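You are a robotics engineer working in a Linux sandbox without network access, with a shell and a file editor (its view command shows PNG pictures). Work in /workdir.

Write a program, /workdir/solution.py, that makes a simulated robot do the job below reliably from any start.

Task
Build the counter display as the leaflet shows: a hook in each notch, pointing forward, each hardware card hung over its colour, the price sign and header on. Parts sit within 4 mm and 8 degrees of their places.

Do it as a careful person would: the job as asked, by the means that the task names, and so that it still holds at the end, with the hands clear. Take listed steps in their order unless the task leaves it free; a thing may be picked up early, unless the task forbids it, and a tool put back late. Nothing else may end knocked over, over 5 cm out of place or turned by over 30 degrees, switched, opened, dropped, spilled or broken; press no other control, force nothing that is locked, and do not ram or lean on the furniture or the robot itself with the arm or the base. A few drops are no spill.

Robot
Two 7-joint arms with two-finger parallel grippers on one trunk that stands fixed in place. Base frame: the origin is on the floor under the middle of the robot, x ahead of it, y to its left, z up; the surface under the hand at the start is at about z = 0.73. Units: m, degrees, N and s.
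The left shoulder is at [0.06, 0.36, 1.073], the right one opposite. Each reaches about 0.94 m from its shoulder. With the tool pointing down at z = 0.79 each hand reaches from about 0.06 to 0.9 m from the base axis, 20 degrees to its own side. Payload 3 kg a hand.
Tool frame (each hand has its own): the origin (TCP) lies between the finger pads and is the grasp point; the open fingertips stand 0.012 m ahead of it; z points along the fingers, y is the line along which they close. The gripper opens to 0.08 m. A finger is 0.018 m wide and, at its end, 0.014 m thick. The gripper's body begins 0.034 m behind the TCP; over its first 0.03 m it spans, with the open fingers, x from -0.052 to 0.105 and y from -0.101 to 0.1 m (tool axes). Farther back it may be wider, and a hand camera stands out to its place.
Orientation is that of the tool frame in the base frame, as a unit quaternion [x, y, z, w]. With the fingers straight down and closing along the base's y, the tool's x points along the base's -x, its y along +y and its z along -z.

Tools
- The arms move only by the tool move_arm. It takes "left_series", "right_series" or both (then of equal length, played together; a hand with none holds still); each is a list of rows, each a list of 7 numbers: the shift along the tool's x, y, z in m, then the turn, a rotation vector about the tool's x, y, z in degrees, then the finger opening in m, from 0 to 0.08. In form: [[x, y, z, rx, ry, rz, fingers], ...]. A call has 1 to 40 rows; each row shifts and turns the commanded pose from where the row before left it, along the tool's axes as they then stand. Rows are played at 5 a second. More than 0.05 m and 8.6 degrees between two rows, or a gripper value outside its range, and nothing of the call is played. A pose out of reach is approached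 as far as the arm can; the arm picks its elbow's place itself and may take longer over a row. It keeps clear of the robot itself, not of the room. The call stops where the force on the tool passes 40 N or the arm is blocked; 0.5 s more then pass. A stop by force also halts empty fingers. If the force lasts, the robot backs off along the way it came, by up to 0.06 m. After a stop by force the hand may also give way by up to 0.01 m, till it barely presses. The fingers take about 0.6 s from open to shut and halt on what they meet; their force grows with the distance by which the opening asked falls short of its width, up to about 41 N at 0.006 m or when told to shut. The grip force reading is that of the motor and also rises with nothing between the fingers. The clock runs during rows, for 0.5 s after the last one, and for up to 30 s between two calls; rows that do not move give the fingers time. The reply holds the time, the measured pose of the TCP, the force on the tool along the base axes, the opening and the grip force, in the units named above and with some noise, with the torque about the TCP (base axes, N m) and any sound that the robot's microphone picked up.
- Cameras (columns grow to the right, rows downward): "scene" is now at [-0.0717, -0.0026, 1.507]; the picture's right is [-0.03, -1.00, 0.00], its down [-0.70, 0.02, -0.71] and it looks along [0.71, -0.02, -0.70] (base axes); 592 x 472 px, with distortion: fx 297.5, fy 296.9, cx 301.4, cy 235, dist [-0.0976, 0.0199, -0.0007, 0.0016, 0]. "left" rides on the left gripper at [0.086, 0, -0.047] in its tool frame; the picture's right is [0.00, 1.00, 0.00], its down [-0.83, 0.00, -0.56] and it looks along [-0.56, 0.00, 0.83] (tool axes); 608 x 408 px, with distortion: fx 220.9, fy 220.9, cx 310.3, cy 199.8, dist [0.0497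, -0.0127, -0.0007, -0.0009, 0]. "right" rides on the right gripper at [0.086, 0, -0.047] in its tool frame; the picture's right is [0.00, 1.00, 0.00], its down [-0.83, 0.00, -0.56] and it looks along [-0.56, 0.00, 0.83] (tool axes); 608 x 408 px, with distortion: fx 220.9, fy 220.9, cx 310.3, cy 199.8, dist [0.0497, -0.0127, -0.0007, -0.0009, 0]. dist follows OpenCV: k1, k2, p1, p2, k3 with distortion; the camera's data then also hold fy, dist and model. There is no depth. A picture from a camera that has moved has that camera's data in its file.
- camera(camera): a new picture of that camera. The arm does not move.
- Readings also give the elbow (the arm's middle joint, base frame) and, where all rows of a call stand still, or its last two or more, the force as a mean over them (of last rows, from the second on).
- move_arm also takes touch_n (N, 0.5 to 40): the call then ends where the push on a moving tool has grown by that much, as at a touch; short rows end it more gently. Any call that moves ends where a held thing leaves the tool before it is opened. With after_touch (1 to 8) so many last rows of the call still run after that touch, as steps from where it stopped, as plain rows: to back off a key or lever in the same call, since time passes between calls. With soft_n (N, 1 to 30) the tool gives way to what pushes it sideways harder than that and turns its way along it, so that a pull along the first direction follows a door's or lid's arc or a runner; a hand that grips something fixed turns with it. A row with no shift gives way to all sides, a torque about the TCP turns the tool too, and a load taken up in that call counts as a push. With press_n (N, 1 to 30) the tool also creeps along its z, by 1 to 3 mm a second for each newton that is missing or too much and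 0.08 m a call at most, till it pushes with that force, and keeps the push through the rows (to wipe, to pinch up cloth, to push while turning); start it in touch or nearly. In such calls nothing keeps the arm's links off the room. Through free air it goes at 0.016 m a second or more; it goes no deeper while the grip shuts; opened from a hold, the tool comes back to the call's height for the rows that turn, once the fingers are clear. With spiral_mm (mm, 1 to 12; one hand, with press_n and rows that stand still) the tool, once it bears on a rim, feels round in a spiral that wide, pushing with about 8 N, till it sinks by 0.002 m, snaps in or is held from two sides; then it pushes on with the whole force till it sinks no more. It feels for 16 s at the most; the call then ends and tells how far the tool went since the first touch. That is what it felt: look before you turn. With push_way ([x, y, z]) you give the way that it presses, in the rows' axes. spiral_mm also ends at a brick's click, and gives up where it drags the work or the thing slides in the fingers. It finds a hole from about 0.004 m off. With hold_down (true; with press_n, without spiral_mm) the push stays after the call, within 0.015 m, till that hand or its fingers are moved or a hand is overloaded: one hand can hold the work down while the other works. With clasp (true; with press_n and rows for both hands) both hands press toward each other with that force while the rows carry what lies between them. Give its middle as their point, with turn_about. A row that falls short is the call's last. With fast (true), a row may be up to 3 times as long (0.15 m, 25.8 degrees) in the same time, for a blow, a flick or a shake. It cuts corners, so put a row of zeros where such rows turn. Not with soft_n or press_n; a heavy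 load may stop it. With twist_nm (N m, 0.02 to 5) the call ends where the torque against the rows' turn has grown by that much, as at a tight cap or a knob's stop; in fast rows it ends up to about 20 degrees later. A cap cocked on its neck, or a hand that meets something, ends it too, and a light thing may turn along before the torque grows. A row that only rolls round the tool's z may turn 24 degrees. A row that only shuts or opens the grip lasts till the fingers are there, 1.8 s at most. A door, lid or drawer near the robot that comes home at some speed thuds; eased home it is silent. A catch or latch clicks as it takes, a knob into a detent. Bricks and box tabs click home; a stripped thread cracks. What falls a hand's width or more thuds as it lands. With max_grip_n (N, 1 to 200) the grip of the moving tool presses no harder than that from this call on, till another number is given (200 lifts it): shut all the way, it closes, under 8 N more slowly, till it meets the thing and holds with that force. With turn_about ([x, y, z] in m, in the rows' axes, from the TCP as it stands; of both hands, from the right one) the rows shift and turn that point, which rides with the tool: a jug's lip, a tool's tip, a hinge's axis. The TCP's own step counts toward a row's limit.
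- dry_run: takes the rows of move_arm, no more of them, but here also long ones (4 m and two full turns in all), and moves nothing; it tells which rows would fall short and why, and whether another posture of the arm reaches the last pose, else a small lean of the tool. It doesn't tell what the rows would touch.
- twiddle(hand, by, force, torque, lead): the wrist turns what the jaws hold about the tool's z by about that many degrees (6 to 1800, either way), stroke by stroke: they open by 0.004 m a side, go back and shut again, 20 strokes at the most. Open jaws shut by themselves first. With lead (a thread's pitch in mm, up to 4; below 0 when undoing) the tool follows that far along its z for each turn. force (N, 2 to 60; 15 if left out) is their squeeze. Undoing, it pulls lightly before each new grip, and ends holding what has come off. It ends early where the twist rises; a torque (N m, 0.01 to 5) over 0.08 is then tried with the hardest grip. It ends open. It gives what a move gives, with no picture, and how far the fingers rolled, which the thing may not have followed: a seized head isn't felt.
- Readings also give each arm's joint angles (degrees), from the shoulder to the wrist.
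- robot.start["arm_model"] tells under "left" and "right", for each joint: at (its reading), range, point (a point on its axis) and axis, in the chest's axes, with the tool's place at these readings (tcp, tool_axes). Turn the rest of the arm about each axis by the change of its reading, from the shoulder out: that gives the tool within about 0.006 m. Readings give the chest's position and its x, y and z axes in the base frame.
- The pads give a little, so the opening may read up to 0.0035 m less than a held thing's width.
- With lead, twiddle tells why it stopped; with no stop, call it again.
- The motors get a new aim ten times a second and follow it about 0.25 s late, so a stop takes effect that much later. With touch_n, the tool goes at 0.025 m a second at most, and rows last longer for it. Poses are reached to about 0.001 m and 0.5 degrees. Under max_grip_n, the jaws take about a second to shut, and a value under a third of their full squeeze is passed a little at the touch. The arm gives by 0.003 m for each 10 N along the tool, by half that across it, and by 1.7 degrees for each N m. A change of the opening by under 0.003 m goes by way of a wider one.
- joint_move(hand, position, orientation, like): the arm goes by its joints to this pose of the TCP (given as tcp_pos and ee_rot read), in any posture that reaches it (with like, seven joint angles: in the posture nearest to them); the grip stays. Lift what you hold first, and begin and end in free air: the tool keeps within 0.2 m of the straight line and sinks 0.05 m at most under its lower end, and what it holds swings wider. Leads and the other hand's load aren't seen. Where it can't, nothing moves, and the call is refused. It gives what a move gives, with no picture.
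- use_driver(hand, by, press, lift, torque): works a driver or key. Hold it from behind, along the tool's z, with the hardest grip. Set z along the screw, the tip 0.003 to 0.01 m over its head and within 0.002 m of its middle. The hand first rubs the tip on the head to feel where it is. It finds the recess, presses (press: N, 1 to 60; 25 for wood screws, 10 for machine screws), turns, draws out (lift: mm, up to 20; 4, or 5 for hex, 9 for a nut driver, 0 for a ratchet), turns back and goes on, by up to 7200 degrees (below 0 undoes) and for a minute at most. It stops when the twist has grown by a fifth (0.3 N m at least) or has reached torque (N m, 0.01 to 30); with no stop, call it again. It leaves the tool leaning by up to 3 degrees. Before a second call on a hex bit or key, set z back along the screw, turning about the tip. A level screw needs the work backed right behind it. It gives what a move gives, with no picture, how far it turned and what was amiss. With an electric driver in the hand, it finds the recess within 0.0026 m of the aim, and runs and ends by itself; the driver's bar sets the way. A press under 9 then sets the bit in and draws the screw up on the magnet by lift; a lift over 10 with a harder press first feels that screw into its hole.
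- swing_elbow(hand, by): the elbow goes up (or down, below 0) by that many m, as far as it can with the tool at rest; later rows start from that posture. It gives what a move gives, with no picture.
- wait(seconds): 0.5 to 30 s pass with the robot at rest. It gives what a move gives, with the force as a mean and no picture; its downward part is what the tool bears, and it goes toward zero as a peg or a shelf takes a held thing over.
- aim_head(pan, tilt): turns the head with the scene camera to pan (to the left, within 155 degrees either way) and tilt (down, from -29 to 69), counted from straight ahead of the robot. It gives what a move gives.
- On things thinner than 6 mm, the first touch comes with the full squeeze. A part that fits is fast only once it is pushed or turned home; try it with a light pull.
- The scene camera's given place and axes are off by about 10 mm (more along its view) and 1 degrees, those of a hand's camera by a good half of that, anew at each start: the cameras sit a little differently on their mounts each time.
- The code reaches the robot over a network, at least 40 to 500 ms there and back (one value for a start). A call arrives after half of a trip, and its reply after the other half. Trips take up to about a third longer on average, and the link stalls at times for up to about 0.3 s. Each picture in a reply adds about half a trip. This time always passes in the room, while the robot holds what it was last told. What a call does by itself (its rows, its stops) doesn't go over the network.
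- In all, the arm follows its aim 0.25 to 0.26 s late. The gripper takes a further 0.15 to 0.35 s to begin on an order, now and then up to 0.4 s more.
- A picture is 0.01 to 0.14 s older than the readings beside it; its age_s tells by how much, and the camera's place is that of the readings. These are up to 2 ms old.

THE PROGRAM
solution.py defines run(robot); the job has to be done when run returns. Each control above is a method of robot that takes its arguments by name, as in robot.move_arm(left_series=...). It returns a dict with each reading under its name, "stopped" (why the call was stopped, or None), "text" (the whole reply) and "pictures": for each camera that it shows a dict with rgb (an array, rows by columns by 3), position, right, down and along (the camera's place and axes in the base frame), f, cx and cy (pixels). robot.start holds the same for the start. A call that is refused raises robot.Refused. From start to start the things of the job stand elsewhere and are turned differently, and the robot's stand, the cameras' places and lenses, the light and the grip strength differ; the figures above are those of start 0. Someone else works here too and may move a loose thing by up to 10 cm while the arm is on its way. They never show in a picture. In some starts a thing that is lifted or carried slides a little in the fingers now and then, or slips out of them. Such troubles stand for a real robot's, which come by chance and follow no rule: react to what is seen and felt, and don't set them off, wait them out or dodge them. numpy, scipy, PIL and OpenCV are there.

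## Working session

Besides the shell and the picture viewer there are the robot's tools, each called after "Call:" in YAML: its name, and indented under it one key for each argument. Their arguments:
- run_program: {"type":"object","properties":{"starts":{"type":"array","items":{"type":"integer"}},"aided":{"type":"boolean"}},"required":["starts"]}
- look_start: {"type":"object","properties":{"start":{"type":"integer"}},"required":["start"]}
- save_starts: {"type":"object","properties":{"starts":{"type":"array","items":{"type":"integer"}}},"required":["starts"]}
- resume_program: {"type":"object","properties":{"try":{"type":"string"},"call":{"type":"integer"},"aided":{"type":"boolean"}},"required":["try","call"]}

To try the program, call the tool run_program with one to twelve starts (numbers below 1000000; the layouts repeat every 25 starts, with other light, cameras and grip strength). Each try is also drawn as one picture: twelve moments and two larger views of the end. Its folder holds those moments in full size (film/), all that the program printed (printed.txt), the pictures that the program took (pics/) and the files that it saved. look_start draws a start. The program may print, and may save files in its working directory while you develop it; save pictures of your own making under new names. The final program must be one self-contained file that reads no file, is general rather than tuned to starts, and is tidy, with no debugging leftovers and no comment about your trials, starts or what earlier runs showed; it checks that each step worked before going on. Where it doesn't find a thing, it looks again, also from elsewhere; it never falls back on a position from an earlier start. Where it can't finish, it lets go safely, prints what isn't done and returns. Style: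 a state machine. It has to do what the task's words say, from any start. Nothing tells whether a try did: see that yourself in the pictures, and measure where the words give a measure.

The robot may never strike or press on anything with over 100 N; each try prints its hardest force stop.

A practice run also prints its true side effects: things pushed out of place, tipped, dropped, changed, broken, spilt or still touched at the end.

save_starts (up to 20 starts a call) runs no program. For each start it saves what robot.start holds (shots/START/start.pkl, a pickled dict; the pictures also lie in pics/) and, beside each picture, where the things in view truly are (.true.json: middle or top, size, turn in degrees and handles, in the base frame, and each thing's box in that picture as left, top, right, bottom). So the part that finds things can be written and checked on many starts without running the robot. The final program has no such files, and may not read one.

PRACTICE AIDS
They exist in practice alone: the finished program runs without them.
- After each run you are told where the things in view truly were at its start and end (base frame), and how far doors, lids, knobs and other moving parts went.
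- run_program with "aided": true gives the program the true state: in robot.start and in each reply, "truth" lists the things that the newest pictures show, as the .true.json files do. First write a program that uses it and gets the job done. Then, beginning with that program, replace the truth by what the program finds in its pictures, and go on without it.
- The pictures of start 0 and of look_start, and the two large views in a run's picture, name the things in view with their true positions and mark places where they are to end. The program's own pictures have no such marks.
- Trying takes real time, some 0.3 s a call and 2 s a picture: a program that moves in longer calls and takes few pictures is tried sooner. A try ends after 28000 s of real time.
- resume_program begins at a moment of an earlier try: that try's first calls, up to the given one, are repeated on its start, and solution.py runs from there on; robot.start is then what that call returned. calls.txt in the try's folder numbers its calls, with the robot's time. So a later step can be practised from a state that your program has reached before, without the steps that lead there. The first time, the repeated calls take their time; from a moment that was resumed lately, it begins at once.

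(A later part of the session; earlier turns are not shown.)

```bash
cd /workdir && cat src/d_kit.py
```

```text
# ---------------------------------------------------------------- the hand and the kit (sizes in mm)

FINGER_SPARE = 0.004
STANDOFF = 0.06
PAD = np.array([(x, 0, z) for x in np.linspace(-8, 8, 13) for z in np.linspace(-5, 11, 13)]) / 1000
HAND_BODY = boxes_of(box(19, 101, (-50, -35)), box(24, 103, (-105, -46)), box((-53, -20), 20, (-80, -36)),
                     box((76, 114), 17, (-84, -42)), box((20, 95), 10, (-108, -70)), box(44, 100, (-150, -104)))


def finger_boxes(opening):
    steps = (((0, 14.6), (-6, 12.5)), ((5, 20), (-14, -1)), ((9, 26), (-26, -11)), ((10, 27), (-42, -20)))
    return boxes_of(*[box(9 + (z[1] < -5), side * (500 * opening + np.array(y)), z) for side in (-1, 1) for y, z in steps])


def hand_boxes(opening, sweep=0.0, margin=0.0):
    """Fingers, palm and wrist in the tool frame, drawn back by `sweep`; `margin` pads all but the fingers."""
    hand = finger_boxes(opening) + HAND_BODY.grown(margin)
    return Boxes(moved(hand.poses, -Z * sweep / 2), hand.halves + Z * sweep / 2)


class Grips:
    """Ways to hold a part, one row for each.

    poses, widths: the tool in the part's frame and the width held, with the fingers shut
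    takes, spans: the same for the open fingers, before the part has turned into line with them
    points: where the part is pinched; merits: how well
    sound, firm: whether that spot, and this very grip, hold it well enough to fit it in its place
    """

    def __init__(self, **columns):
        vars(self).update(columns)

    def __len__(self):
        return len(self.widths)

    def __add__(self, other):
        return Grips(**{name: np.concatenate([column, vars(other)[name]]) for name, column in vars(self).items()})

    def only(self, which):
        return Grips(**{name: column[which] for name, column in vars(self).items()})

    def but(self, **columns):
        return Grips(**{**vars(self), **columns})

    def taking(self):
        return self.but(poses=self.takes, widths=self.spans)

    def gaps(self, T, obstacles, most, sweep=STANDOFF):
        """Room that the open hand has on its way to or from each grip on a part at T."""
        room = np.zeros(len(self))
        for width in np.unique(self.widths):
            these = self.widths == width
            hand = hand_boxes(min(width + 2 * FINGER_SPARE, 0.08), sweep, 0.004)
            room[these] = hand.gaps(T @ self.poses[these], obstacles, most)
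        return room


def plain_grips(poses, widths, merits, points, sound, firm):
    return Grips(poses=poses, widths=widths, takes=poses, spans=widths, merits=merits, points=points, sound=sound, firm=sound & firm)


class Kind:
    """A kind of part.

    holds: (point, closing axis, width, merit) of the places where the fingers may take it
    twins: the motions that leave it looking the same
    stable, shaky: those of its axes that may point up; it is set aside only with a stable one up
    """

    def __init__(self, name, shape, holds, twins, stable, shaky):
        self.name, self.shape, self.holds = name, shape, holds
        self.twins = [np.eye(4)] + twins
        self.rests = np.array([self.resting(up) for up in (*stable, *shaky)])
        self.stable = [self.resting(np.array(up)) for up in sorted({tuple(np.round(twin[:3, :3] @ up))
                                                                    for up in stable for twin in self.twins})]

    def resting(self, up):
        """Its pose on a level surface, with its middle over the origin."""
        T = inv(frame(self.shape.middle, up, np.eye(3)[np.abs(up).argmin()]))
        return moved(T, -Z * apply(T, self.shape.corners)[:, 2].min())

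    def pinch(self, poses, width):
        """For each tool pose in the part's frame: how well the pads hold it, whether at all, and whether firmly."""
        touched = np.einsum("nij,pj->npi", poses[:, :3, :3], PAD + Y * (width / 2 - 0.001)) + poses[:, None, :3, 3]
        touched = (self.shape.solid.distance(touched.reshape(-1, 3)) < 0).reshape(len(poses), -1)
        count = touched.sum(1)
        centre = touched @ PAD / np.maximum(count, 1)[:, None]
        spread = np.sqrt(np.maximum(touched @ (PAD ** 2).sum(1) / np.maximum(count, 1) - (centre ** 2).sum(1), 0))
        bite = np.where(touched, 0.012 - PAD[:, 2], 0).max(1)
        return (spread / 0.006 + np.minimum(bite, 0.012) / 0.012, count >= 3,
                (count >= 4) & (spread > 0.002) & (bite > 0.003))

    def grips(self):
        found = []
        for point, axis, width, merit in self.holds:
            point, width = np.array(point) / 1000, width / 1000
            facing = frame(point, np.roll(axis, 1), np.roll(axis, 2))
            poses = np.array([facing @ turn(Y, degrees) @ shift(z=depth) for degrees in range(0, 360, 15)
                              for depth in np.arange(-20.8, 2, 1.2) / 1000])
            merits, held, firm = self.pinch(poses, width)
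            free = held & (hand_boxes(width + 0.001, 0, 0.004).gaps(poses, self.shape.solid, 0.001) > 3e-4)
            found += [(poses[k] @ turn(Z, roll), width, merit + merits[k], point, merit > -1, firm[k])
                      for k in np.flatnonzero(free) for roll in (0, 180)]
        grips = plain_grips(*map(np.array, zip(*found)))
        return grips.only(grips.gaps(np.eye(4), self.shape.solid, 0.001) > 3e-4)


def polygon(corners):
    return list(zip(corners, np.roll(corners, 1, 0)))


def card_shape(colour):
    turns = np.radians(np.arange(0, 360, 30))
    lines = []
    for x in (-1.15, 1.15):
        lines += polygon(np.c_[np.full(len(turns), x), 5.3 * np.cos(turns), HOLE_Z + 5.3 * np.sin(turns)])
        lines += [((x, -23, z), (x, 23, z)) for z in (14, 23)]
    return Shape({colour: [box(1, 23, 46)]},
                 {Paint.TEAL: [box(1.1, 23, (14, 23))],
                  Paint.ANY: [box(1.1, 4.5, (HOLE_Z - 4.5, HOLE_Z + 4.5)), box(1.1, 11, (-30, 6))]},
                 lines, clear=[box(7, 15.5, (-34.2, 10.2))])


HALF_TURN = [turn(Z, 180)]
POST_Y = (-150, 150)
NOTCH_Y = (-102, -34, 34, 102)
PATCHES = {Paint.RED: 102, Paint.YELLOW: 34, Paint.BLUE: -34, Paint.GREEN: -102}
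PATCH_X, PLINTH_TOP, SOCKET_X, SLOT_X = 55, 16, 85, 23
SHOULDER, BAR_HEIGHT, HOLE_Z = 150, 20, 32

POST = Kind("post", Shape({Paint.BROWN: [box(9, 9, (0, SHOULDER)), box(6, 6, (SHOULDER, 187)), box(4.7, 4.7, (187, 190))]}),
            [((0, 0, z), axis, 18, -abs(z - 95) / 300) for z in (25, 70, 100, 130) for axis in (X, Y)]
            + [((0, 0, 172), axis, 12, -0.4) for axis in (X, Y)],
            [turn(Z, degrees) for degrees in (90, 180, 270)], [X], [Z])

PRICE = Kind("price sign", Shape({Paint.WHITE: [box(2, 35, (0, 42))]},
                                 {Paint.ANY: [box(2.1, 28, (29, 37))], Paint.DIGITS: [box(2.1, 17, (8, 26))]}),
             [((0, y, 32), X, 4, -abs(y) / 100) for y in (-20, 0, 20)] + [((0, 0, z), Y, 70, -0.3) for z in (18, 31)],
             HALF_TURN, [], [Z, X, Y])

CROSSBAR = Kind("crossbar", Shape({Paint.WHITE: [box(7, 138, (0, BAR_HEIGHT))]
                                   + [wall for y in POST_Y for wall in tube(0, y, (12, 12), (6.5, 6.5), (0, BAR_HEIGHT))]
                                   + [box(7, (y + s * 10, y + s * 13), (BAR_HEIGHT, 24)) for y in NOTCH_Y for s in (-1, 1)]}),
                [((0, y, 11), X, 14, -abs(y) / 250) for y in (-118, -68, -34, 0, 34, 68, 118)]
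                + [((0, y, 11), X, 24, -0.8) for y in POST_Y]
                + [((0, y, 10), Z, 20, -0.2 - abs(y) / 250) for y in (-68, 0, 68)],
                HALF_TURN, [Z, X], [-Z])

HEADER = Kind("header", Shape({Paint.TEAL: [box(3, 138, (17, 66))],
                               Paint.ORANGE: [box(12, (y - 12, y + 12), (0, 30)) for y in POST_Y]}),
              [((0, y, 54), X, 6, -abs(y) / 250) for y in (-110, -70, -35, 0, 35, 70, 110)]
              + [((0, y, 41.5), Z, 49, -0.2 - abs(y) / 250) for y in (-70, 0, 70)],
              HALF_TURN, [Z], [X])

HOOK = Kind("hook", Shape({Paint.BLACK: [box(10.5, 8, (21, 24)), box((7.6, 10.5), 8, (0, 21)), box((-10.5, -7.6), 8, (0, 21))]},
                          rods=[((-10.5, 0, 3.3), (-59, 0, 3.3), 1.6), ((-59, 0, 3.3), (-68, 0, 8.8), 1.6)],
                          spacing=0.002),
            [((0, 0, 17), Y, 16, 0), ((0, 0, 15), X, 21, 0)] + [((x, 0, 12), Z, 24, -1.5) for x in (-8, 8)]
            + [((x, 0, 3.3), axis, 3.2, -2) for x in (-26, -45) for axis in (Y, Z)],
            [], [Z, Y, -Y], [-Z])

CARD = Kind("card", card_shape(Paint.ANY),
            [((0, 0, z), Y, 46, 0) for z in (-34, -14, 6)] + [((0, 0, 32), Y, 46, -1)] + [((x, 0, -12), Y, 31, 0) for x in (-4, 4)]
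            + [((x, y, -12), Z, 44.4, -0.1) for x in (-4, 4) for y in (-8, 8)],
            HALF_TURN, [X], [Z, -Z, Y])

PLINTH = Shape({Paint.TEAL: [box((7.5, 116.5), 169.5, (0, PLINTH_TOP))],
                Paint.ORANGE: [wall for y in POST_Y for wall in tube(SOCKET_X, y, (14.3, 14.3), (11.3, 11.3), (PLINTH_TOP, 52))]
                + tube(SLOT_X, 0, (6.6, 40), (2.8, 36.5), (PLINTH_TOP, 24.6))},
               {colour: [box((PATCH_X - 11, PATCH_X + 11), (y - 21, y + 21), (PLINTH_TOP, PLINTH_TOP + 1))]
                for colour, y in PATCHES.items()},
               [line for y in PATCHES.values() for line in polygon([(PATCH_X + 11 * a, y + 21 * b, PLINTH_TOP + 1.01)
                                                                    for a, b in ((-1, -1), (1, -1), (1, 1), (-1, 1))])],
               spacing=0.004)

BOARD = Shape({Paint.BOARD: [box(170, 440, (-10, 0))]}, {Paint.WHITE: [box((-165, -150), (320, 431), (0, 0.1))]}, spacing=0.01)
HOLDERS = boxes_of(*[wall for y in (240, 320) for wall in tube(100, y, (17.7, 17.7), (11, 11), (0, 22.4))],
                   *[box((x - 5.5, x + 5.5), (y - 29, y + 29), (0, 10.5)) for x in (-12, 84) for y in (-255, -345)],
                   *tube(-100, -300, (6, 41), (3, 37), (0, 10.3)),
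                   *[box((-85, -35), (y - 5, y + 5), (0, 8)) for y in (-68, 68)], paint=Paint.BROWN)
TABLE = boxes_of(box((-210, 550), 600, (-60, -10)), paint=Paint.TABLE)
STAND = [box((3, 45), 210, (25, 220)), box((45, 100), 210, (55, 140))]
LEAFLET = Shape({Paint.WHITE: [box((0, 3), 210, (0, 297))]}, {Paint.WHITE: STAND}, clear=STAND, spacing=0.01)
LEAFLET_LEAN = 30
TABLE_HEIGHT, TOLERANCE = 0.73, (0.004, 8)
UNSEEN_TABLE = boxes_of(box((450, 1400), 900, (0, 950)), box((900, 1400), 900, (0, 1010)))
UNSEEN_THINGS = boxes_of(box((-110, 190), 400, (0, 195)), box(200, 470, (0, 80)), box((230, 450), 430, (0, 270)))
```

```bash
cd /workdir && cat src/e_view.py src/f_world.py
```

```text
# ---------------------------------------------------------------- pictures and edge fitting

# Each paint as it looks in shade and in full light, with the light made neutral.
PALETTE = {Paint.BOARD: ((121, 99, 65), (148, 125, 88)), Paint.TABLE: ((70, 81, 70), (82, 102, 94)),
           Paint.TEAL: ((29, 38, 34), (44, 61, 63)), Paint.ORANGE: ((45, 12, 3), (120, 50, 20)),
           Paint.BROWN: ((54, 34, 17), (84, 59, 36)), Paint.WHITE: ((137, 127, 105), (189, 187, 171)),
           Paint.BLACK: ((20, 17, 14), (34, 33, 32)), Paint.STEEL: ((96, 81, 63), (136, 123, 107)),
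           Paint.RED: ((154, 24, 20), (142, 52, 50)), Paint.YELLOW: ((201, 169, 26), (190, 167, 60)),
           Paint.BLUE: ((33, 70, 150), (56, 86, 148)), Paint.GREEN: ((38, 102, 48), (60, 110, 70)),
           Paint.DIGITS: ((105, 40, 32), (150, 112, 98))}


def colour_features(rgb):
    """Brightness, red against green and yellow against blue, all as logarithms."""
    return np.log(np.float32(rgb) + 6) @ np.float32([[1 / 3, 1, 0.5], [1 / 3, -1, 0.5], [1 / 3, 0, -1]])


def colour_model(paint):
    """Middle of a paint's colours and the matrix that scales their scatter to one."""
    if paint is Paint.ANY:
        return np.float32([4.3, 0, 0.2]), np.diag(np.float32([1.2, 3, 2.5]))
    dull, bright = colour_features(PALETTE[paint])
    middle, span = (dull + bright) / 2, (bright - dull) / 2
    vivid = 1 + np.linalg.norm(middle[1:])
    scatter = np.diag([0.25, 0.04 * vivid, 0.06 * vivid]) ** 2 + np.outer(span, span)
    return middle, np.linalg.cholesky(np.linalg.inv(scatter)).astype(np.float32)


MIDDLES, SCALES = map(np.array, zip(*map(colour_model, Paint)))


def given_pose(picture):
    axes = np.column_stack([picture["right"], picture["down"], picture["along"]])
    return pose(picture["position"], Rotation.from_matrix(axes).as_matrix())


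class Lens:
    """A camera; `correction` tells how it truly sits, relative to the place that its pictures give."""

    def __init__(self, picture):
        self.height, self.width = picture["rgb"].shape[:2]
        self.focus = np.array([picture["f"], picture.get("fy", picture["f"])])
        self.centre = np.array([picture["cx"], picture["cy"]])
        self.dist = np.array(picture.get("dist", np.zeros(5)), float)
        self.correction, self.balance = np.eye(4), np.zeros(3, np.float32)
        pixels = np.stack(np.meshgrid(np.arange(0, self.width, 2), np.arange(0, self.height, 2)), -1) + 0.5
        self.grid = np.ascontiguousarray(self.rays(pixels).T.reshape(3, *pixels.shape[:2]), np.float32)

    def rays(self, pixels):
        matrix = np.array([[self.focus[0], 0, self.centre[0]], [0, self.focus[1], self.centre[1]], [0, 0, 1]])
        flat = cv2.undistortPoints(np.asarray(pixels, float).reshape(-1, 1, 2), matrix, self.dist)[:, 0]
        return unit(np.c_[flat, np.ones(len(flat))])

    def project(self, x, y, z):
        """Columns and rows of points in the camera's frame, and which of them fall inside the picture."""
        k1, k2, p1, p2, k3 = self.dist.tolist()
        (fx, fy), (cx, cy) = self.focus.tolist(), self.centre.tolist()
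        depth = np.maximum(z, 1e-3)
        x, y = x / depth, y / depth
        r2 = np.minimum(x * x + y * y, 3.5)
        radial = 1 + r2 * (k1 + r2 * (k2 + r2 * k3)) + 2 * (p1 * y + p2 * x)
        u, v = (x * radial + p2 * r2) * fx + cx, (y * radial + p1 * r2) * fy + cy
        return u, v, (z > 0.015) & (u > 2) & (v > 2) & (u < self.width - 3) & (v < self.height - 3)


class View:
    """One picture; `blockers` are the parts of the robot that it may show."""

    def __init__(self, picture, lens, blockers=Boxes()):
        self.rgb = np.ascontiguousarray(picture["rgb"][..., :3])
        self.given, self.lens, self.blockers = given_pose(picture), lens, blockers
        self.tone = cv2.GaussianBlur((np.float32(self.rgb) / 255) ** 1.6, (0, 0), 0.5)
        self.costs = self.least_costs = None

    @property
    def camera(self):
        return self.given @ self.lens.correction

    @property
    def eye(self):
        return self.camera[:3, 3]

    def project(self, points):
        """Pixels of points in the base frame, and which of them fall inside the picture."""
        C = self.camera
        u, v, inside = self.lens.project(*np.moveaxis((points - C[:3, 3]) @ C[:3, :3], -1, 0))
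        return np.stack([u, v], -1), inside

    def on_level(self, pixels, z):
        rays = self.lens.rays(pixels) @ self.camera[:3, :3].T
        return self.eye + rays * ((z - self.eye[2]) / np.minimum(rays[:, 2], -1e-3))[:, None]

    def weigh_colours(self, known):
        """Find how badly each paint explains each pixel; what is known to be in view sets the white balance."""
        features = colour_features(self.rgb)
        paints = self.render(known + self.blockers)[1]
        plain = np.isin(paints, (Paint.BOARD, Paint.TABLE, Paint.TEAL))
        if plain.sum() > 1500:
            self.lens.balance = np.median(features[::2, ::2][plain] - MIDDLES[paints[plain]], axis=0)
        features = np.ascontiguousarray((features.reshape(-1, 3) - self.lens.balance).T)
        density = np.array([scale.diagonal().prod() * (1 + ((scale.T @ (features - middle[:, None])) ** 2).sum(0) / 5) ** -4
                            for middle, scale in zip(MIDDLES, SCALES)])
        self.costs = np.int8(-16 * np.log(0.05 + density / density.mean(0)))
        self.costs[Paint.ANY] = 0
        self.least_costs = self.costs.min(0)
        streak = np.linalg.norm(colour_features(self.rgb) - colour_features(cv2.medianBlur(self.rgb, 11)), axis=2)
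        streak = cv2.GaussianBlur(np.minimum(streak / 0.25, 1), (0, 0), 0.8).ravel()
        self.costs[Paint.STEEL] = np.minimum(self.costs[Paint.STEEL], self.least_costs + 30 - 90 * streak)

    def seen_edges(self, shape, T, others):
        """Which points on the edges of a placed shape this view shows."""
        points, tangents = self.edges(shape, T)
        shown = np.flatnonzero(self.project(points)[1] & (np.abs((tangents * unit(points - self.eye)).sum(1)) < 0.95))
        if len(shown):
            reach = np.linalg.norm(others.halves, axis=1) + np.linalg.norm(shape.high - shape.low) / 2
            sight = along(self.eye, apply(T, shape.middle), 0.03)
            others = others.only(np.linalg.norm(others.poses[:, None, :3, 3] - sight, axis=2).min(1) < reach + 0.015)
            shown = shown[~(shape.opaque.carried(T).grown(-1e-4) + others).hide(points[shown], self.eye)]
        return shown

    def edges(self, shape, T, which=slice(None)):
        """Points on the edges of a placed shape, those of rods on their rims as seen from here, and their tangents."""
        points, tangents = apply(T, shape.points[which]), shape.tangents[which] @ T[:3, :3].T
        return points + unit(cross(tangents, points - self.eye)) * shape.radii[which, None], tangents

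    def match(self, points, tangents, reach):
        """Search across each projected edge for a step in colour, up to `reach` pixels away.

        Gives the step's offset (pixels), its clarity (0 to 1), the offset's slopes with the point's place,
        and the edge's scale (pixels to the metre)."""
        pixels = self.project(points[:, None] + 1e-5 * np.eye(4, 3, -1))[0]
        pixels, slopes = pixels[:, 0], (pixels[:, 1:] - pixels[:, :1]) / 1e-5
        way = np.einsum("nji,nj->ni", slopes, tangents)
        scale, way = np.linalg.norm(way, axis=1), unit(way)
        normal = np.c_[-way[:, 1], way[:, 0]]
        steps = np.arange(-np.ceil(2 * reach) - 3, np.ceil(2 * reach) + 4) / 2
        profile = 0
        for side in (-1, 0, 1):
            at = (pixels[:, None] + side * way[:, None] + steps[:, None] * normal[:, None]).astype(np.float32)
            profile = profile + cv2.remap(self.tone, at, None, cv2.INTER_CUBIC, borderMode=cv2.BORDER_REPLICATE) / 3
        change = profile[:, 2:] - profile[:, :-2]
        contrast = np.linalg.norm(change / (np.abs(profile[:, 1:-1]) + 0.015) ** 0.7, axis=2)[:, 1:-1]
        change = np.linalg.norm(change, axis=2)
        left, mid, right = change[:, :-2], change[:, 1:-1], change[:, 2:]
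        steps = steps[2:-2]
        contrast *= (mid >= left) & (mid > right)
        best = (np.arange(len(points)), (contrast * np.exp(-(steps / reach) ** 2)).argmax(1))
        left, mid, right, contrast = left[best], mid[best], right[best], contrast[best]
        offset = steps[best[1]] + 0.25 * np.clip((right - left) / np.maximum(2 * mid - left - right, 1e-9), -1, 1)
        return offset, contrast ** 2 / (contrast ** 2 + 0.13 ** 2), np.einsum("ni,nji->nj", normal, slopes), scale

    def render(self, boxes):
        """Distance and paint of the nearest box at every second pixel."""
        C = self.camera
        size = np.array(self.lens.grid.shape[1:])
        depth, paints = np.full(size, np.inf, np.float32), np.zeros(size, np.uint8)
        corners = boxes.corners()
        pixels = self.project(corners)[0][..., ::-1] / 2
        ahead = (corners - C[:3, 3]) @ C[:3, 2] > 0.01
        pad = 2 + 0.03 * np.ptp(pixels, axis=1).max(1, keepdims=True)
        whole = ~ahead.all(1, keepdims=True)
        lows = np.clip(np.where(whole, 0, pixels.min(1) - pad), 0, size).astype(int)
        highs = np.clip(np.where(whole, size, pixels.max(1) + pad), 0, size).astype(int)
        for k in np.flatnonzero(ahead.any(1) & (lows < highs).all(1)):
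            window = np.s_[lows[k, 0]:highs[k, 0], lows[k, 1]:highs[k, 1]]
            seen_from = (inv(boxes.poses[k]) @ C).astype(np.float32)
            pace = 1 / (np.tensordot(seen_from[:3, :3], self.lens.grid[(slice(None), *window)], 1) + np.float32(1e-12))
            middle, span = -seen_from[:3, 3, None, None] * pace, np.abs(pace) * np.float32(boxes.halves[k, :, None, None])
            enter, leave = (middle - span).max(0), (middle + span).min(0)
            hit = (enter < leave) & (enter > 0) & (enter < depth[window])
            depth[window][hit], paints[window][hit] = enter[hit], boxes.paints[k]
        return depth, paints


def twist_slopes(T, points, slopes):
    """How measures with these slopes at the points change as a twist of the frame T carries the points along."""
    slopes = slopes @ T[:3, :3]
    return np.c_[slopes, cross(apply(inv(T), points), slopes)]


class Guess:
    """A shape's pose that may be off by a twist of the frame `anchor` of about the size `spread`."""

    def __init__(self, shape, T, spread, anchor=None):
        self.shape, self.first, self.spread = shape, T, spread
        self.anchor = pose(apply(T, shape.middle)) if anchor is None else anchor
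        self.change, self.covariance = np.zeros(6), np.diag(spread ** 2)
        self.edge_length = self.edge_support = 0.0

    def changed(self, change):
        return self.anchor @ twist(change) @ inv(self.anchor) @ self.first

    @property
    def pose(self):
        return self.changed(self.change)

    def doubt(self, points):
        """The greatest uncertainty (m) in the place of any of these points of the shape."""
        slopes = twist_slopes(self.anchor, np.repeat(apply(self.pose, points), 3, 0), np.tile(np.eye(3), (len(points), 1)))
        return float(np.sqrt(((slopes @ self.covariance) * slopes).sum(1).reshape(-1, 3).sum(1).max()))


def adjust(guesses, views, others, reaches=(3, 2, 2, 1.5, 1.2), lenses=(), steady=()):
    """Fit the guesses, and how the named lenses sit, to the edges in the views.

    Each view may be slightly off as well, except the steady ones, which set the frame."""
    spreads = np.array([guess.spread for guess in guesses] + [spread_of(20, 2)] * len(lenses)
                       + [spread_of(0.4, 0.05) * (0.1 if view in steady else 1) for view in views])
    state = np.zeros_like(spreads)
    state[:len(guesses)] = [guess.change for guess in guesses]
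    drifting = [copy.copy(view) for view in views]
    corrections = [lens.correction for lens in lenses]
    shown = {}
    for stage, reach in enumerate(reaches):
        H = np.diag(spreads.ravel() ** -2)
        pull = -H @ state.ravel()
        for k, guess in enumerate(guesses):
            T = guess.pose
            guess.edge_length = guess.edge_support = 0.0
            around = sum((other.shape.shown.carried(other.pose) for other in guesses if other is not guess), others)
            for n, view in enumerate(drifting):
                if stage in (0, len(reaches) // 2):
                    shown[k, n] = view.seen_edges(guess.shape, T, around.grown(-4e-4) + view.blockers)
                if not len(shown[k, n]):
                    continue
                points, tangents = view.edges(guess.shape, T, shown[k, n])
                offset, clarity, slopes, scale = view.match(points, tangents, reach)
                length = scale * guess.shape.spacing
                guess.edge_length += length.sum()
                guess.edge_support += length @ (clarity * np.exp(-(offset / 0.9) ** 2))
                weights = 2 * np.minimum(length, 4) * clarity / (1 + (offset / (0.3 * reach)) ** 2) / (1 + (scale / 1500) ** 2)
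                A = np.zeros((len(points), *state.shape))
                A[:, k] = twist_slopes(guess.anchor @ twist(guess.change), points, slopes)
                A[:, n - len(views)] = -twist_slopes(view.camera, points, slopes)
                if view.lens in lenses:
                    A[:, len(guesses) + lenses.index(view.lens)] = A[:, n - len(views)]
                A = A.reshape(len(points), -1)
                H += A.T @ (A * weights[:, None])
                pull += A.T @ (weights * offset)
        covariance = np.linalg.inv(H)
        state += (covariance @ pull).reshape(-1, 6)
        for k, guess in enumerate(guesses):
            guess.change, guess.covariance = state[k].copy(), covariance[6 * k:6 * k + 6, 6 * k:6 * k + 6]
        for lens, correction, change in zip(lenses, corrections, state[len(guesses):]):
            lens.correction = correction @ twist(change)
        for view, original, change in zip(drifting, views, state[-len(views):]):
            view.given = original.given @ twist(change)


# ---------------------------------------------------------------- what is known of the table

class Trouble(Exception):
    """A step did not go as planned."""


class Part:
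    """`misses` lists the grips that came to nothing, as tool poses in the part's frame."""

    def __init__(self, kind, colour=None):
        self.kind, self.colour = kind, colour
        self.shape = card_shape(colour) if colour else kind.shape
        self.name = f"{colour.name.lower()} {kind.name}" if colour else kind.name
        self.pose = self.last_seen = None
        self.misses, self.missing = [], False

    @property
    def solid(self):
        return self.shape.solid.carried(self.pose)

    @property
    def middle(self):
        return apply(self.pose, self.shape.middle)

    def like(self, T):
        """Of the poses in which the part looks as it does now, the one nearest to T."""
        return min((self.pose @ twin for twin in self.kind.twins), key=lambda same: gap(same, T)[1])

    def miss(self, T):
        """How far the part's middle is from where it would be at T, and by how much it is turned."""
        middle = pose(self.shape.middle)
        return gap(self.like(T) @ middle, T @ middle)


class Place:
    """Where a part is to end (mm, in the board's frame), and the places whose parts carry it.

    way: the offsets by which a part leaves the place; at the last but one it is just free
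    play: how far it may be off along each axis at that point and still go in; 0 along the way itself
    drop: how far over the place it is let go, where the fingers have no room lower down or nothing may be pressed
    """

    def __init__(self, name, kind, home, way, play, supports=(), drop=0, colour=None):
        self.name, self.kind, self.colour, self.supports, self.drop = name, kind, colour, supports, drop / 1000
        self.home, self.way, self.play = pose(np.array(home) / 1000), np.array(way) / 1000, np.array(play) / 1000
        self.part, self.setbacks, self.tries = None, 0, 0

    def takes(self, part):
        return part.kind is self.kind and part.colour is self.colour


def leaflet_places():
    """The places in the leaflet's order."""
    def upward(depth):
        return [(0, 0, depth + 6), (0, 0, depth + 27)]

    bar_z = PLINTH_TOP + SHOULDER
    hook_z, header_z = bar_z - 1, bar_z + BAR_HEIGHT
    posts = [Place(f"{side} post", POST, (SOCKET_X, y, PLINTH_TOP), upward(36), (2, 2, 0))
             for side, y in zip(("right", "left"), POST_Y)]
    price = Place("price sign", PRICE, (SLOT_X, 0, PLINTH_TOP), upward(9), (0.8, 1.5, 0))
    bar = Place("crossbar", CROSSBAR, (SOCKET_X, 0, bar_z), upward(40), (1.6, 1.6, 0), posts)
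    hooks = {y: Place(f"hook over {colour.name.lower()}", HOOK, (SOCKET_X, y, hook_z), upward(23), (0.6, 2, 0), [bar], 6)
             for colour, y in reversed(PATCHES.items())}
    over_the_tip = [(0, 0, 3.7), (-28, 0, 3.7), (-38, 0, 8.7), (-47, 0, 9.2), (-66, 0, 9.2)]
    cards = [Place(f"{colour.name.lower()} card", CARD, (PATCH_X, y, hook_z - HOLE_Z - 0.4), over_the_tip, (0, 3, 3),
                   [hooks[y]], 1.5, colour) for colour, y in PATCHES.items()]
    header = Place("header", HEADER, (SOCKET_X, 0, header_z), upward(20), (1.6, 1.6, 0), posts)
    return [*posts, price, bar, *hooks.values(), *cards, header]


class World:
    """The board's pose, the leaflet, the parts and their places; a pose is None while it is not known."""

    def __init__(self):
        self.board = None
        self.leaflet = Part(Kind("leaflet", LEAFLET, [], [], [], []))
        self.parts = ([Part(kind) for kind in (CROSSBAR, HEADER, POST, POST, PRICE)]
                      + [Part(CARD, colour) for colour in PATCHES] + [Part(HOOK) for _ in NOTCH_Y])
        self.places = leaflet_places()

    def known(self, *without):
        return [part for part in (self.leaflet, *self.parts) if part.pose is not None and part not in without]

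    def place_of(self, part):
        return next((place for place in self.places if place.part is part), None)

    def loose(self, *without):
        return [part for part in self.known(self.leaflet, *without) if not self.place_of(part)]

    def vacate(self, part):
        for place in self.places:
            if place.part is part:
                place.part = None

    def lose(self, part):
        self.vacate(part)
        part.pose, part.last_seen = None, part.last_seen if part.pose is None else part.pose

    def take_stock(self):
        """Note which part sits in which place."""
        for place in self.places:
            misses = ((part, part.miss(self.board @ place.home)) for part in self.known() if place.takes(part))
            place.part = next((part for part, miss in misses if within(miss, *TOLERANCE)), None)

    def seat(self, place):
        """The pose in which a part fits the place, as its supports really stand."""
        home = self.board @ place.home
        if not place.supports or not all(support.part for support in place.supports):
            return home
        if len(place.supports) == 1:
            support = place.supports[0]
            return support.part.like(self.board @ support.home) @ inv(support.home) @ place.home
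        right, left = (apply(support.part.pose, POST.shape.high * Z) for support in place.supports)
        return frame((*(right + left)[:2] / 2, home[2, 3]), Z, np.cross(left - right, Z))

    def ground(self):
        return (TABLE + BOARD.solid).carried(self.board)

    def sunk(self, shape, poses):
        """How deep the shape reaches into the board or the table at each pose."""
        on_board = np.float32(inv(self.board) @ poses)
        x, y, z = (on_board[:, :3, :3] @ np.float32(shape.corners.T) + on_board[:, :3, 3:]).transpose(1, 0, 2)
        inside = np.minimum(BOARD.high[0] - np.abs(x), BOARD.high[1] - np.abs(y))
        return np.maximum(np.where(inside > 0, np.minimum(inside, -z), -1), BOARD.low[2] - z).max(1)

    def things(self, *without):
        """All that stands on the board and the table."""
        return sum((part.solid for part in self.known(*without)), (HOLDERS + PLINTH.solid).carried(self.board))

    def obstacles(self, *without):
        """What the arms must keep clear of; before the first survey, all the room in which things may stand."""
        if self.board is None:
            return UNSEEN_TABLE
        if self.leaflet.pose is None:
            return self.ground() + UNSEEN_THINGS.carried(self.board)
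        return self.ground() + self.things(*without)

    def drawn(self, *without):
        """All that is known, as a camera sees it."""
        if self.board is None:
            return Boxes()
        return sum((part.shape.shown.carried(part.pose) for part in self.known(*without)),
                   (TABLE + BOARD.shown + HOLDERS + PLINTH.shown).carried(self.board))
```

```bash
cd /workdir && cat src/f_z_find.py
```

```text
# ---------------------------------------------------------------- finding the plinth and the parts

SLIDES = np.array([shift(x, 0, z) @ turn(Y, degrees) for x, z in itertools.product(np.arange(-0.02, 0.021, 0.0025), repeat=2)
                   for degrees in (0, -4, 4, -9, 9, -16, 16, -25, 25, -40, 40)])


def find_patches(view, level):
    """The board's pose and the pixels of the plinth's colour patches, if three or more of them are in view."""
    costs = view.costs.reshape(len(Paint), *view.rgb.shape[:2])
    blobs = []
    for colour, y in PATCHES.items():
        mask = (costs[colour] == costs.min(0)) & (costs[colour] < -16)
        _, _, stats, centres = cv2.connectedComponentsWithStats(np.uint8(mask))
        for area, centre in zip(stats[1:, 4], centres[1:]):
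            if area >= 6:
                spot, right, down = view.on_level(centre + np.eye(3, 2, -1), level)
                if 3e-4 < area * np.linalg.norm(np.cross(right - spot, down - spot)) < 1.8e-3:
                    blobs.append((colour, np.array([PATCH_X, y, PLINTH_TOP + 1]) / 1000, spot, centre))
    best = None
    for (first, home, spot, _), (second, other_home, other_spot, _) in itertools.combinations(blobs, 2):
        if first is second:
            continue
        row = (other_spot - spot) / (other_home - home)[1]
        if abs(np.linalg.norm(row) - 1) > 0.2 or angle(row, Y) > 45:
            continue
        found = {}
        for colour, own_home, own_spot, centre in blobs:
            miss = np.linalg.norm(spot + row * (own_home - home)[1] - own_spot)
            if miss < found.get(colour, (0.008,))[0]:
                found[colour] = (miss, own_home, centre)
        merit = len(found) - 30 * sum(miss for miss, _, _ in found.values())
        if len(found) >= 3 and (best is None or merit > best[0]):
            board = frame((spot + other_spot) / 2, Z, np.cross(row, Z)) @ pose(-(home + other_home) / 2)
            best = (merit, board, [(own_home, centre) for _, own_home, centre in found.values()])
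    return best and best[1:]


def align_patches(board, sightings):
    """Fit the board's pose and the lenses to the middles of the patches; sightings: (view, point, pixel)."""
    lenses = list(dict.fromkeys(view.lens for view, _, _ in sightings))
    corrections = [lens.correction for lens in lenses]
    spreads = np.concatenate([spread_of(50, (0.001, 0.001, 5))] + [spread_of(12, 1)] * len(lenses))

    def misses(state):
        changes = twist((state * spreads).reshape(-1, 6))
        for lens, correction, change in zip(lenses, corrections, changes[1:]):
            lens.correction = correction @ change
        return np.concatenate([view.project(apply(board @ changes[0], point))[0] - pixel
                               for view, point, pixel in sightings] + [0.3 * state])

    state = least_squares(misses, np.zeros(len(spreads)), loss="soft_l1", f_scale=0.5).x
    misses(state)
    return board @ twist((state * spreads)[:6])


class Sight:
    """What a view shows where a part is not: the cost of each pixel's colour, and the distance behind it."""

    def __init__(self, view, others):
        self.view = view
        depth, paints = view.render(others + view.blockers)
        height, width = view.rgb.shape[:2]
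        kernel, pixels = np.ones((3, 3)), np.arange(height * width)
        self.depth, *paints = [a.repeat(2, 0).repeat(2, 1)[:height, :width].ravel()
                               for a in (depth + 0.006, paints, cv2.erode(paints, kernel), cv2.dilate(paints, kernel))]
        self.costs = np.min([np.where(paint == Paint.ANY, view.least_costs + 12, view.costs[paint, pixels])
                             for paint in paints], axis=0).astype(np.int16)

    def gains(self, local, paints):
        """How much better these paints explain the pixels at points in the camera's frame, and which are in sight."""
        u, v, inside = self.view.lens.project(*local)
        pixels = np.where(inside, np.int32(v + 0.5) * self.view.lens.width + np.int32(u + 0.5), 0)
        return (self.costs[pixels] - self.view.costs[paints, pixels]) / np.float32(16), \
            inside & ((local ** 2).sum(0) < self.depth[pixels] ** 2)

    def exposed(self, shape, T):
        """Indices of the skin points that the shape turns to the camera and does not hide itself."""
        eye = apply(inv(T), self.view.eye)
        facing = np.flatnonzero(((eye - shape.skin) * shape.normals).sum(1) > 0)
        facing = facing[self.view.project(apply(T, shape.skin[facing]))[1]]
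        return facing[~shape.opaque.grown(-1e-4).hide(shape.skin[facing], eye)] if len(shape.opaque) > 1 else facing

    def score(self, shape, poses, exposed, most):
        """For each pose, the gain summed over the pixels that the shape covers, and their number."""
        which = exposed[:most]
        points, normals = np.float32(shape.skin[which]), np.float32(shape.normals[which])
        relative = np.float32(inv(self.view.camera) @ poses)
        local = (relative[:, :3, :3] @ points.T + relative[:, :3, 3:]).transpose(1, 0, 2)
        gains, seen = self.gains(local, shape.paints[which])
        facing = np.maximum(inv(relative)[:, :3, 3] @ normals.T - (normals * points).sum(1), 0)
        areas = seen * facing / np.maximum(local[2], 0.04) ** 3
        size = shape.area * self.view.lens.focus.prod() * len(exposed) / max(len(which), 1)
        return (areas * gains).sum(1) * size, areas.sum(1) * size


class Finder:
    """Searches some views for one part: by its colours first, then by its edges."""

    def __init__(self, world, part, views):
        self.world, self.part, self.shape = world, part, part.shape
        self.others, self.obstacles = world.drawn(part), world.obstacles(part, world.leaflet)
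        self.sights = [Sight(view, self.others) for view in views]
        self.random = np.random.default_rng(len(views))
        self.paint = np.bincount(self.shape.paints)[1:].argmax() + 1
        self.core = self.shape.skin[self.shape.paints == self.paint]

    def best_sights(self, T, count=5):
        """The sights that show most of the part at this pose, each with the skin points that it may show."""
        sights = [(sight, sight.exposed(self.shape, T)) for sight in self.sights]
        areas = np.array([sight.score(self.shape, T[None], exposed, 100)[1][0] for sight, exposed in sights])
        return [sights[k] for k in np.argsort(-areas)[:count] if areas[k] > 0]

    def loosely(self, T, mm, along_itself=0.0):
        """A guess whose ends may be off by about so many mm, and that may slide by a share of its size."""
        size = 1000 * (self.shape.high - self.shape.low)
        radii = np.sqrt((size ** 2).sum() - size ** 2) / 2
        return Guess(self.shape, T, spread_of(mm + along_itself * size, np.minimum(np.degrees(1.5 * mm / radii), 15)),
                     T @ pose(self.core.mean(0)))

    def rate(self, poses, sights, most):
        """The gain at each pose, less a toll for sinking into the ground."""
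        gain, area = np.sum([sight.score(self.shape, poses, exposed, most) for sight, exposed in sights], axis=0)
        return gain - 500 * area.mean() * np.maximum(self.world.sunk(self.shape, poses) - 0.001, 0)

    def climb(self, guess, sights, rounds):
        """Raise the gain by sampling round the guess, ever more closely."""
        middle, scatter = np.zeros(6), np.eye(6)
        for stage in range(rounds):
            trials = middle + self.random.standard_normal((120, 6)) @ np.linalg.cholesky(scatter).T
            trials[0] = middle
            poses = guess.changed(trials * guess.spread)
            best = trials[np.argsort(-self.rate(poses, sights, 60 + 40 * stage))[:14]]
            steps, middle = best - middle, best.mean(0)
            scatter = 0.15 * scatter + 0.5 * np.cov(best.T) + 0.3 * steps.T @ steps / len(best) + 1e-4 * np.eye(6)
        return guess.changed(middle * guess.spread)

    def gain(self, T, sights):
        return np.sum([sight.score(self.shape, T[None], sight.exposed(self.shape, T), 2000) for sight, _ in sights],
                      axis=0)[:, 0]

    def seeds(self, count):
        """Rough poses from all over the table, the likeliest first."""
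        step = 0.005
        low, high = np.array([-0.23, -0.62, -0.008]), np.array([0.28, 0.62, 0.03 + np.ptp(self.shape.corners, axis=0).max()])
        high[2] = min(high[2], 0.22)
        size = np.int32((high - low) / step)
        cells = apply(self.world.board, low + step * np.indices(size).reshape(3, -1).T).astype(np.float32)
        total, weight = np.zeros(len(cells), np.float32), np.full(len(cells), 8, np.float32)
        for sight in self.sights:
            local = np.ascontiguousarray(apply(np.float32(inv(sight.view.camera)), cells).T)
            gains, seen = sight.gains(local, self.paint)
            nearness = seen / np.maximum(local[2], 0.2) ** 2
            total += gains * nearness
            weight += nearness
        field = np.where(self.world.leaflet.solid.distance(cells) > 0.02, total / weight, 0)
        hot = np.flatnonzero(field > max(0.8, 0.3 * field.max()))
        hot = hot[self.obstacles.distance(cells[hot]) > -0.001]
        if not len(hot):
            return []
        trials, rests = 40000, np.array(self.part.kind.rests)
        leans = self.random.standard_normal((trials, 3)) * (1, 1, 0) * self.random.choice((0, 0, 0.15, 0.6), (trials, 1))
        R = Rotation.from_rotvec(leans) * Rotation.from_rotvec(self.random.uniform(0, 2 * np.pi, (trials, 1)) * Z)
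        poses = np.tile(np.eye(4), (trials, 1, 1))
        poses[:, :3, :3] = R.as_matrix() @ rests[self.random.integers(len(rests), size=trials), :3, :3]
        poses[:, :3, 3] = (cells[self.random.choice(hot, trials)]
                           - np.einsum("nij,nj->ni", poses[:, :3, :3], self.random.choice(self.core, trials)))
        poses[:, 2, 3] += np.maximum(self.world.sunk(self.shape, poses), 0)
        on_board = np.float32(inv(self.world.board) @ poses)
        points = on_board[:, :3, :3] @ np.float32(self.core[:40].T) + on_board[:, :3, 3:]
        index = np.int32((points - np.float32(low[:, None])) / step + 0.5).transpose(1, 0, 2)
        inside = ((index >= 0) & (index < size[:, None, None])).all(0)
        merit = np.where(inside, field[np.ravel_multi_index(index, size, mode="clip")], -2).mean(1)
        merit -= 0.5 * np.linalg.norm(leans, axis=1) + 40 * np.maximum(points[:, 2].min(1) - 0.02, 0)
        middles = poses[:, :3, :3] @ self.core.mean(0) + poses[:, :3, 3]
        seeds = []
        while len(seeds) < count and merit.max() > 0:
            best = merit.argmax()
            seeds.append(poses[best])
            merit[np.linalg.norm(middles - middles[best], axis=1) < 0.025] = -np.inf
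        return seeds

    def variants(self, T):
        """Other poses in which the part might look much the same."""
        centre, size = self.core.mean(0), np.ptp(self.core, axis=0)
        found = [T]
        for R in Rotation.create_group("O").as_matrix():
            other = T @ pose(centre, R) @ pose(-centre)
            if (np.abs(np.abs(R) @ size - size).max() < 0.01
                    and all(gap(other @ twin, known)[1] > 1 for known in found for twin in self.part.kind.twins)):
                found.append(other)
        return found[1:]

    def polish(self, guess, sights):
        adjust([guess], [sight.view for sight, _ in sights], self.others)
        guess.gain, guess.area = self.gain(guess.pose, sights)
        guess.merit = guess.gain + 12 * (guess.edge_support - 0.15 * guess.edge_length)
        guess.merit += guess.area * (0.3 * guess.pose[2, 2] - 300 * max(self.world.sunk(self.shape, guess.pose[None])[0] - 0.003, 0))
        return guess

    def supported(self, T, within):
        return abs(self.shape.solid.gaps(T[None], self.obstacles, 0.05)[0]) < within

    def trust(self, guess, held=False):
        """Above 0 for a fit that may be believed, above 1 for one beyond doubt."""
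        if not guess.area or not (held or self.supported(guess.pose, 0.006)):
            return -1.0
        share = (guess.edge_support - 10) / max(guess.edge_length, 1)
        return min(guess.gain / guess.area - 0.5, (share - (0.27 if self.part.colour else 0.36)) / 0.16)

    def spun(self, T, sights, count):
        """The best of all the ways in which a hook may lie with its saddle at the same spot."""
        turns = np.array([turn(Z, degrees) for degrees in range(0, 360, 4)])
        pitches = np.array([turn(axis, degrees) for axis, degrees in ((Y, 0), (Y, 12), (Y, -12), (Y, 26), (X, 25), (X, -25))])
        R = (turns[:, None, None] @ pitches[:, None] @ HOOK.rests).reshape(-1, 4, 4)[:, :3, :3]
        centre = self.core.mean(0)
        poses = np.tile(np.eye(4), (len(R), 1, 1))
        poses[:, :3, :3], poses[:, :3, 3] = R, apply(T, centre) - R @ centre
        poses[:, 2, 3] += np.clip(self.world.sunk(self.shape, poses), -0.004, 0.004)
        gain = self.rate(poses, [(sight, np.arange(len(self.shape.skin))) for sight, _ in sights], 250)
        found = []
        for T in poses[np.argsort(-gain)[:200]]:
            if len(found) < count and all(gap(T, other)[1] > 20 for other in found):
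                found.append(T)
        return found

    def straightened(self, T):
        """The pose turned about its middle till the part lies level."""
        up = max((rest[2, :3] for twin in self.part.kind.twins for rest in self.part.kind.rests @ twin), key=T[2, :3].dot)
        middle = apply(T, self.core.mean(0))
        return pose(middle, Rotation.align_vectors([Z], [T[:3, :3] @ up])[0].as_matrix()) @ pose(-middle) @ T

    def lowered(self, T):
        """The pose moved up or down a little, to where the part would come to rest."""
        poses = np.array([moved(T, Z * rise) for rise in np.arange(-0.016, 0.008, 0.001)])
        gaps = self.shape.solid.gaps(poses, self.obstacles, 0.001)
        return poses[(gaps > min(gaps.max(), 0) - 5e-4).argmax()]

    def improve(self, best, starts, sights):
        return max([best] + [self.polish(self.loosely(T, 4), sights) for T in starts], key=lambda guess: guess.merit)

    def fit(self, T, sights):
        """The best fit near a pose, with the part turned in any way."""
        best, fits = self.polish(self.loosely(T, 4), sights), []
        for T in [T] + (self.spun(T, sights, 8) if self.part.kind is HOOK else self.variants(T)):
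            own = [(sight, sight.exposed(self.shape, T)) for sight, _ in sights]
            T = self.climb(self.loosely(T, 2, 0.01), own, 5)
            fits.append((self.rate(T[None], own, 2000)[0], T))
        fits.sort(key=lambda fit: -fit[0])
        best = self.improve(best, [T for _, T in fits[:4]], sights)
        best = self.improve(best, [self.lowered(self.straightened(T)) for T in (best.pose, *[T for _, T in fits[:2]])], sights)
        for hop in range(20):
            if hop >= 3 and self.trust(best) > 1.3 or hop >= 6 and self.trust(best) < -0.5:
                break
            start = self.loosely(best.pose, 2 + hop % 3 * 1.5, 0.01)
            T = start.changed(start.spread * self.random.standard_normal(6))
            best = self.improve(best, [self.lowered(T) if hop % 2 else T], sights)
        rivals = sorted((T for T in self.variants(best.pose) if self.supported(T, 0.008)), key=lambda T: -self.gain(T, sights)[0])
        return self.levelled(self.improve(best, rivals[:3], sights), sights)

    def levelled(self, guess, sights):
        """The fit with the part set straight on the ground, unless the edges speak against that."""
        T = self.straightened(guess.pose)
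        depth = self.world.sunk(self.shape, T[None])[0]
        if gap(T, guess.pose)[1] > 12 or abs(depth) > 0.005:
            return guess
        level = Guess(self.shape, moved(T, Z * depth), spread_of((3, 3, 0.4), (0.1, 0.1, 5)))
        return level if self.polish(level, sights).edge_support > 0.95 * guess.edge_support else guess

    def search(self, seeds):
        """The most trustworthy fit that can be reached from any of the seeds, if there is one."""
        rough = []
        for T in seeds:
            sights = self.best_sights(T)
            if sights:
                T = self.spun(T, sights, 1)[0] if self.part.kind is HOOK else T
                T = self.climb(self.loosely(T, 4, 0.06), [(sight, sight.exposed(self.shape, T)) for sight, _ in sights], 8)
                guess = self.polish(self.loosely(T, 4), sights)
                if guess.gain > 0 and self.supported(guess.pose, 0.012):
                    rough.append((guess.merit / guess.area, guess.pose, sights))
        fits = []
        for _, T, sights in sorted(rough, key=lambda found: -found[0])[:4]:
            fits.append(self.fit(T, sights))
            if self.trust(fits[-1]) > 1:
                break
        return max((guess for guess in fits if self.trust(guess) > 0), key=self.trust, default=None)

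    def shows(self, T):
        """Whether the views show enough of a part at this pose to tell if it is there."""
        for sight, exposed in self.best_sights(T, 1):
            facing = ((apply(inv(T), sight.view.eye) - self.shape.skin) * self.shape.normals).sum(1) > 0
            local = apply(inv(sight.view.camera) @ T, self.shape.skin[exposed]).T
            return (sight.gains(local, self.shape.paints[exposed])[1].sum() > 0.45 * facing.sum()
                    and sight.score(self.shape, T[None], exposed, 300)[1][0] > 250)
        return False

    def follow(self, *poses):
        """The best fit near the poses at which the part is expected."""
        sights = self.best_sights(poses[0])
        if not sights:
            return None
        best = max((self.polish(self.loosely(T, 1.5), sights) for T in poses), key=lambda guess: guess.merit)
        if self.trust(best) < 1:
            starts = [self.climb(self.loosely(poses[0], mm, 0.01), sights, 6) for mm in (2, 4)]
            other = self.improve(best, starts + [self.lowered(T) for T in starts], sights)
            best = other if self.trust(other) > self.trust(best) + 0.3 else best
        return self.levelled(best, sights)

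    def in_hand(self, tool, width):
        """The best fit between the pads of a tool; the part may have slid and turned in them."""
        def fitted(T):
            return self.polish(Guess(self.shape, T, spread_of((2, 0.4, 2), (0.7, 2, 0.7)), tool), sights)

        sights = [(sight, np.arange(len(self.shape.skin))) for sight in self.sights]
        poses = tool @ SLIDES @ inv(tool) @ self.part.pose
        poses = poses[self.part.kind.pinch(inv(poses) @ tool, width)[1]]
        starts = []
        for T in poses[np.argsort(-self.rate(poses, sights, 400))[:100]] if len(poses) else ():
            if len(starts) < 5 and all(np.abs(apply(T, self.shape.corners) - apply(other, self.shape.corners)).max() > 0.004
                                       for other in starts):
                starts.append(T)
        unmoved = fitted(self.part.pose)
        unmoved.merit += 0.05 * abs(unmoved.merit)
        return fitted(max([unmoved, *map(fitted, starts)], key=lambda guess: guess.merit).pose)

    def leaflet(self):
        """The leaflet leans back on the table behind the board."""
        feet = np.array([self.world.board @ shift(x, y, -0.004) @ turn(Z, degrees) for degrees in range(-12, 13, 4)
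                         for x in np.arange(0.19, 0.3, 0.01) for y in np.arange(-0.2, 0.21, 0.015)])
        lean = turn(Y, LEAFLET_LEAN)
        sights = self.best_sights(feet[len(feet) // 2] @ lean, 10)
        gains = sum(sight.score(LEAFLET, feet @ lean, exposed, 300)[0] for sight, exposed in sights).reshape(7, -1)
        guesses = [Guess(LEAFLET, foot @ lean, spread_of((10, 10, 1), (0.1, 0.5, 3)), foot)
                   for foot in feet.reshape(7, -1, 4, 4)[range(7), gains.argmax(1)]]
        for guess in guesses:
            adjust([guess], [sight.view for sight, _ in sights], self.others, (12, 10, 8, 6, 4, 3, 2, 1.5))
        return max(guesses, key=lambda guess: guess.edge_support)
```

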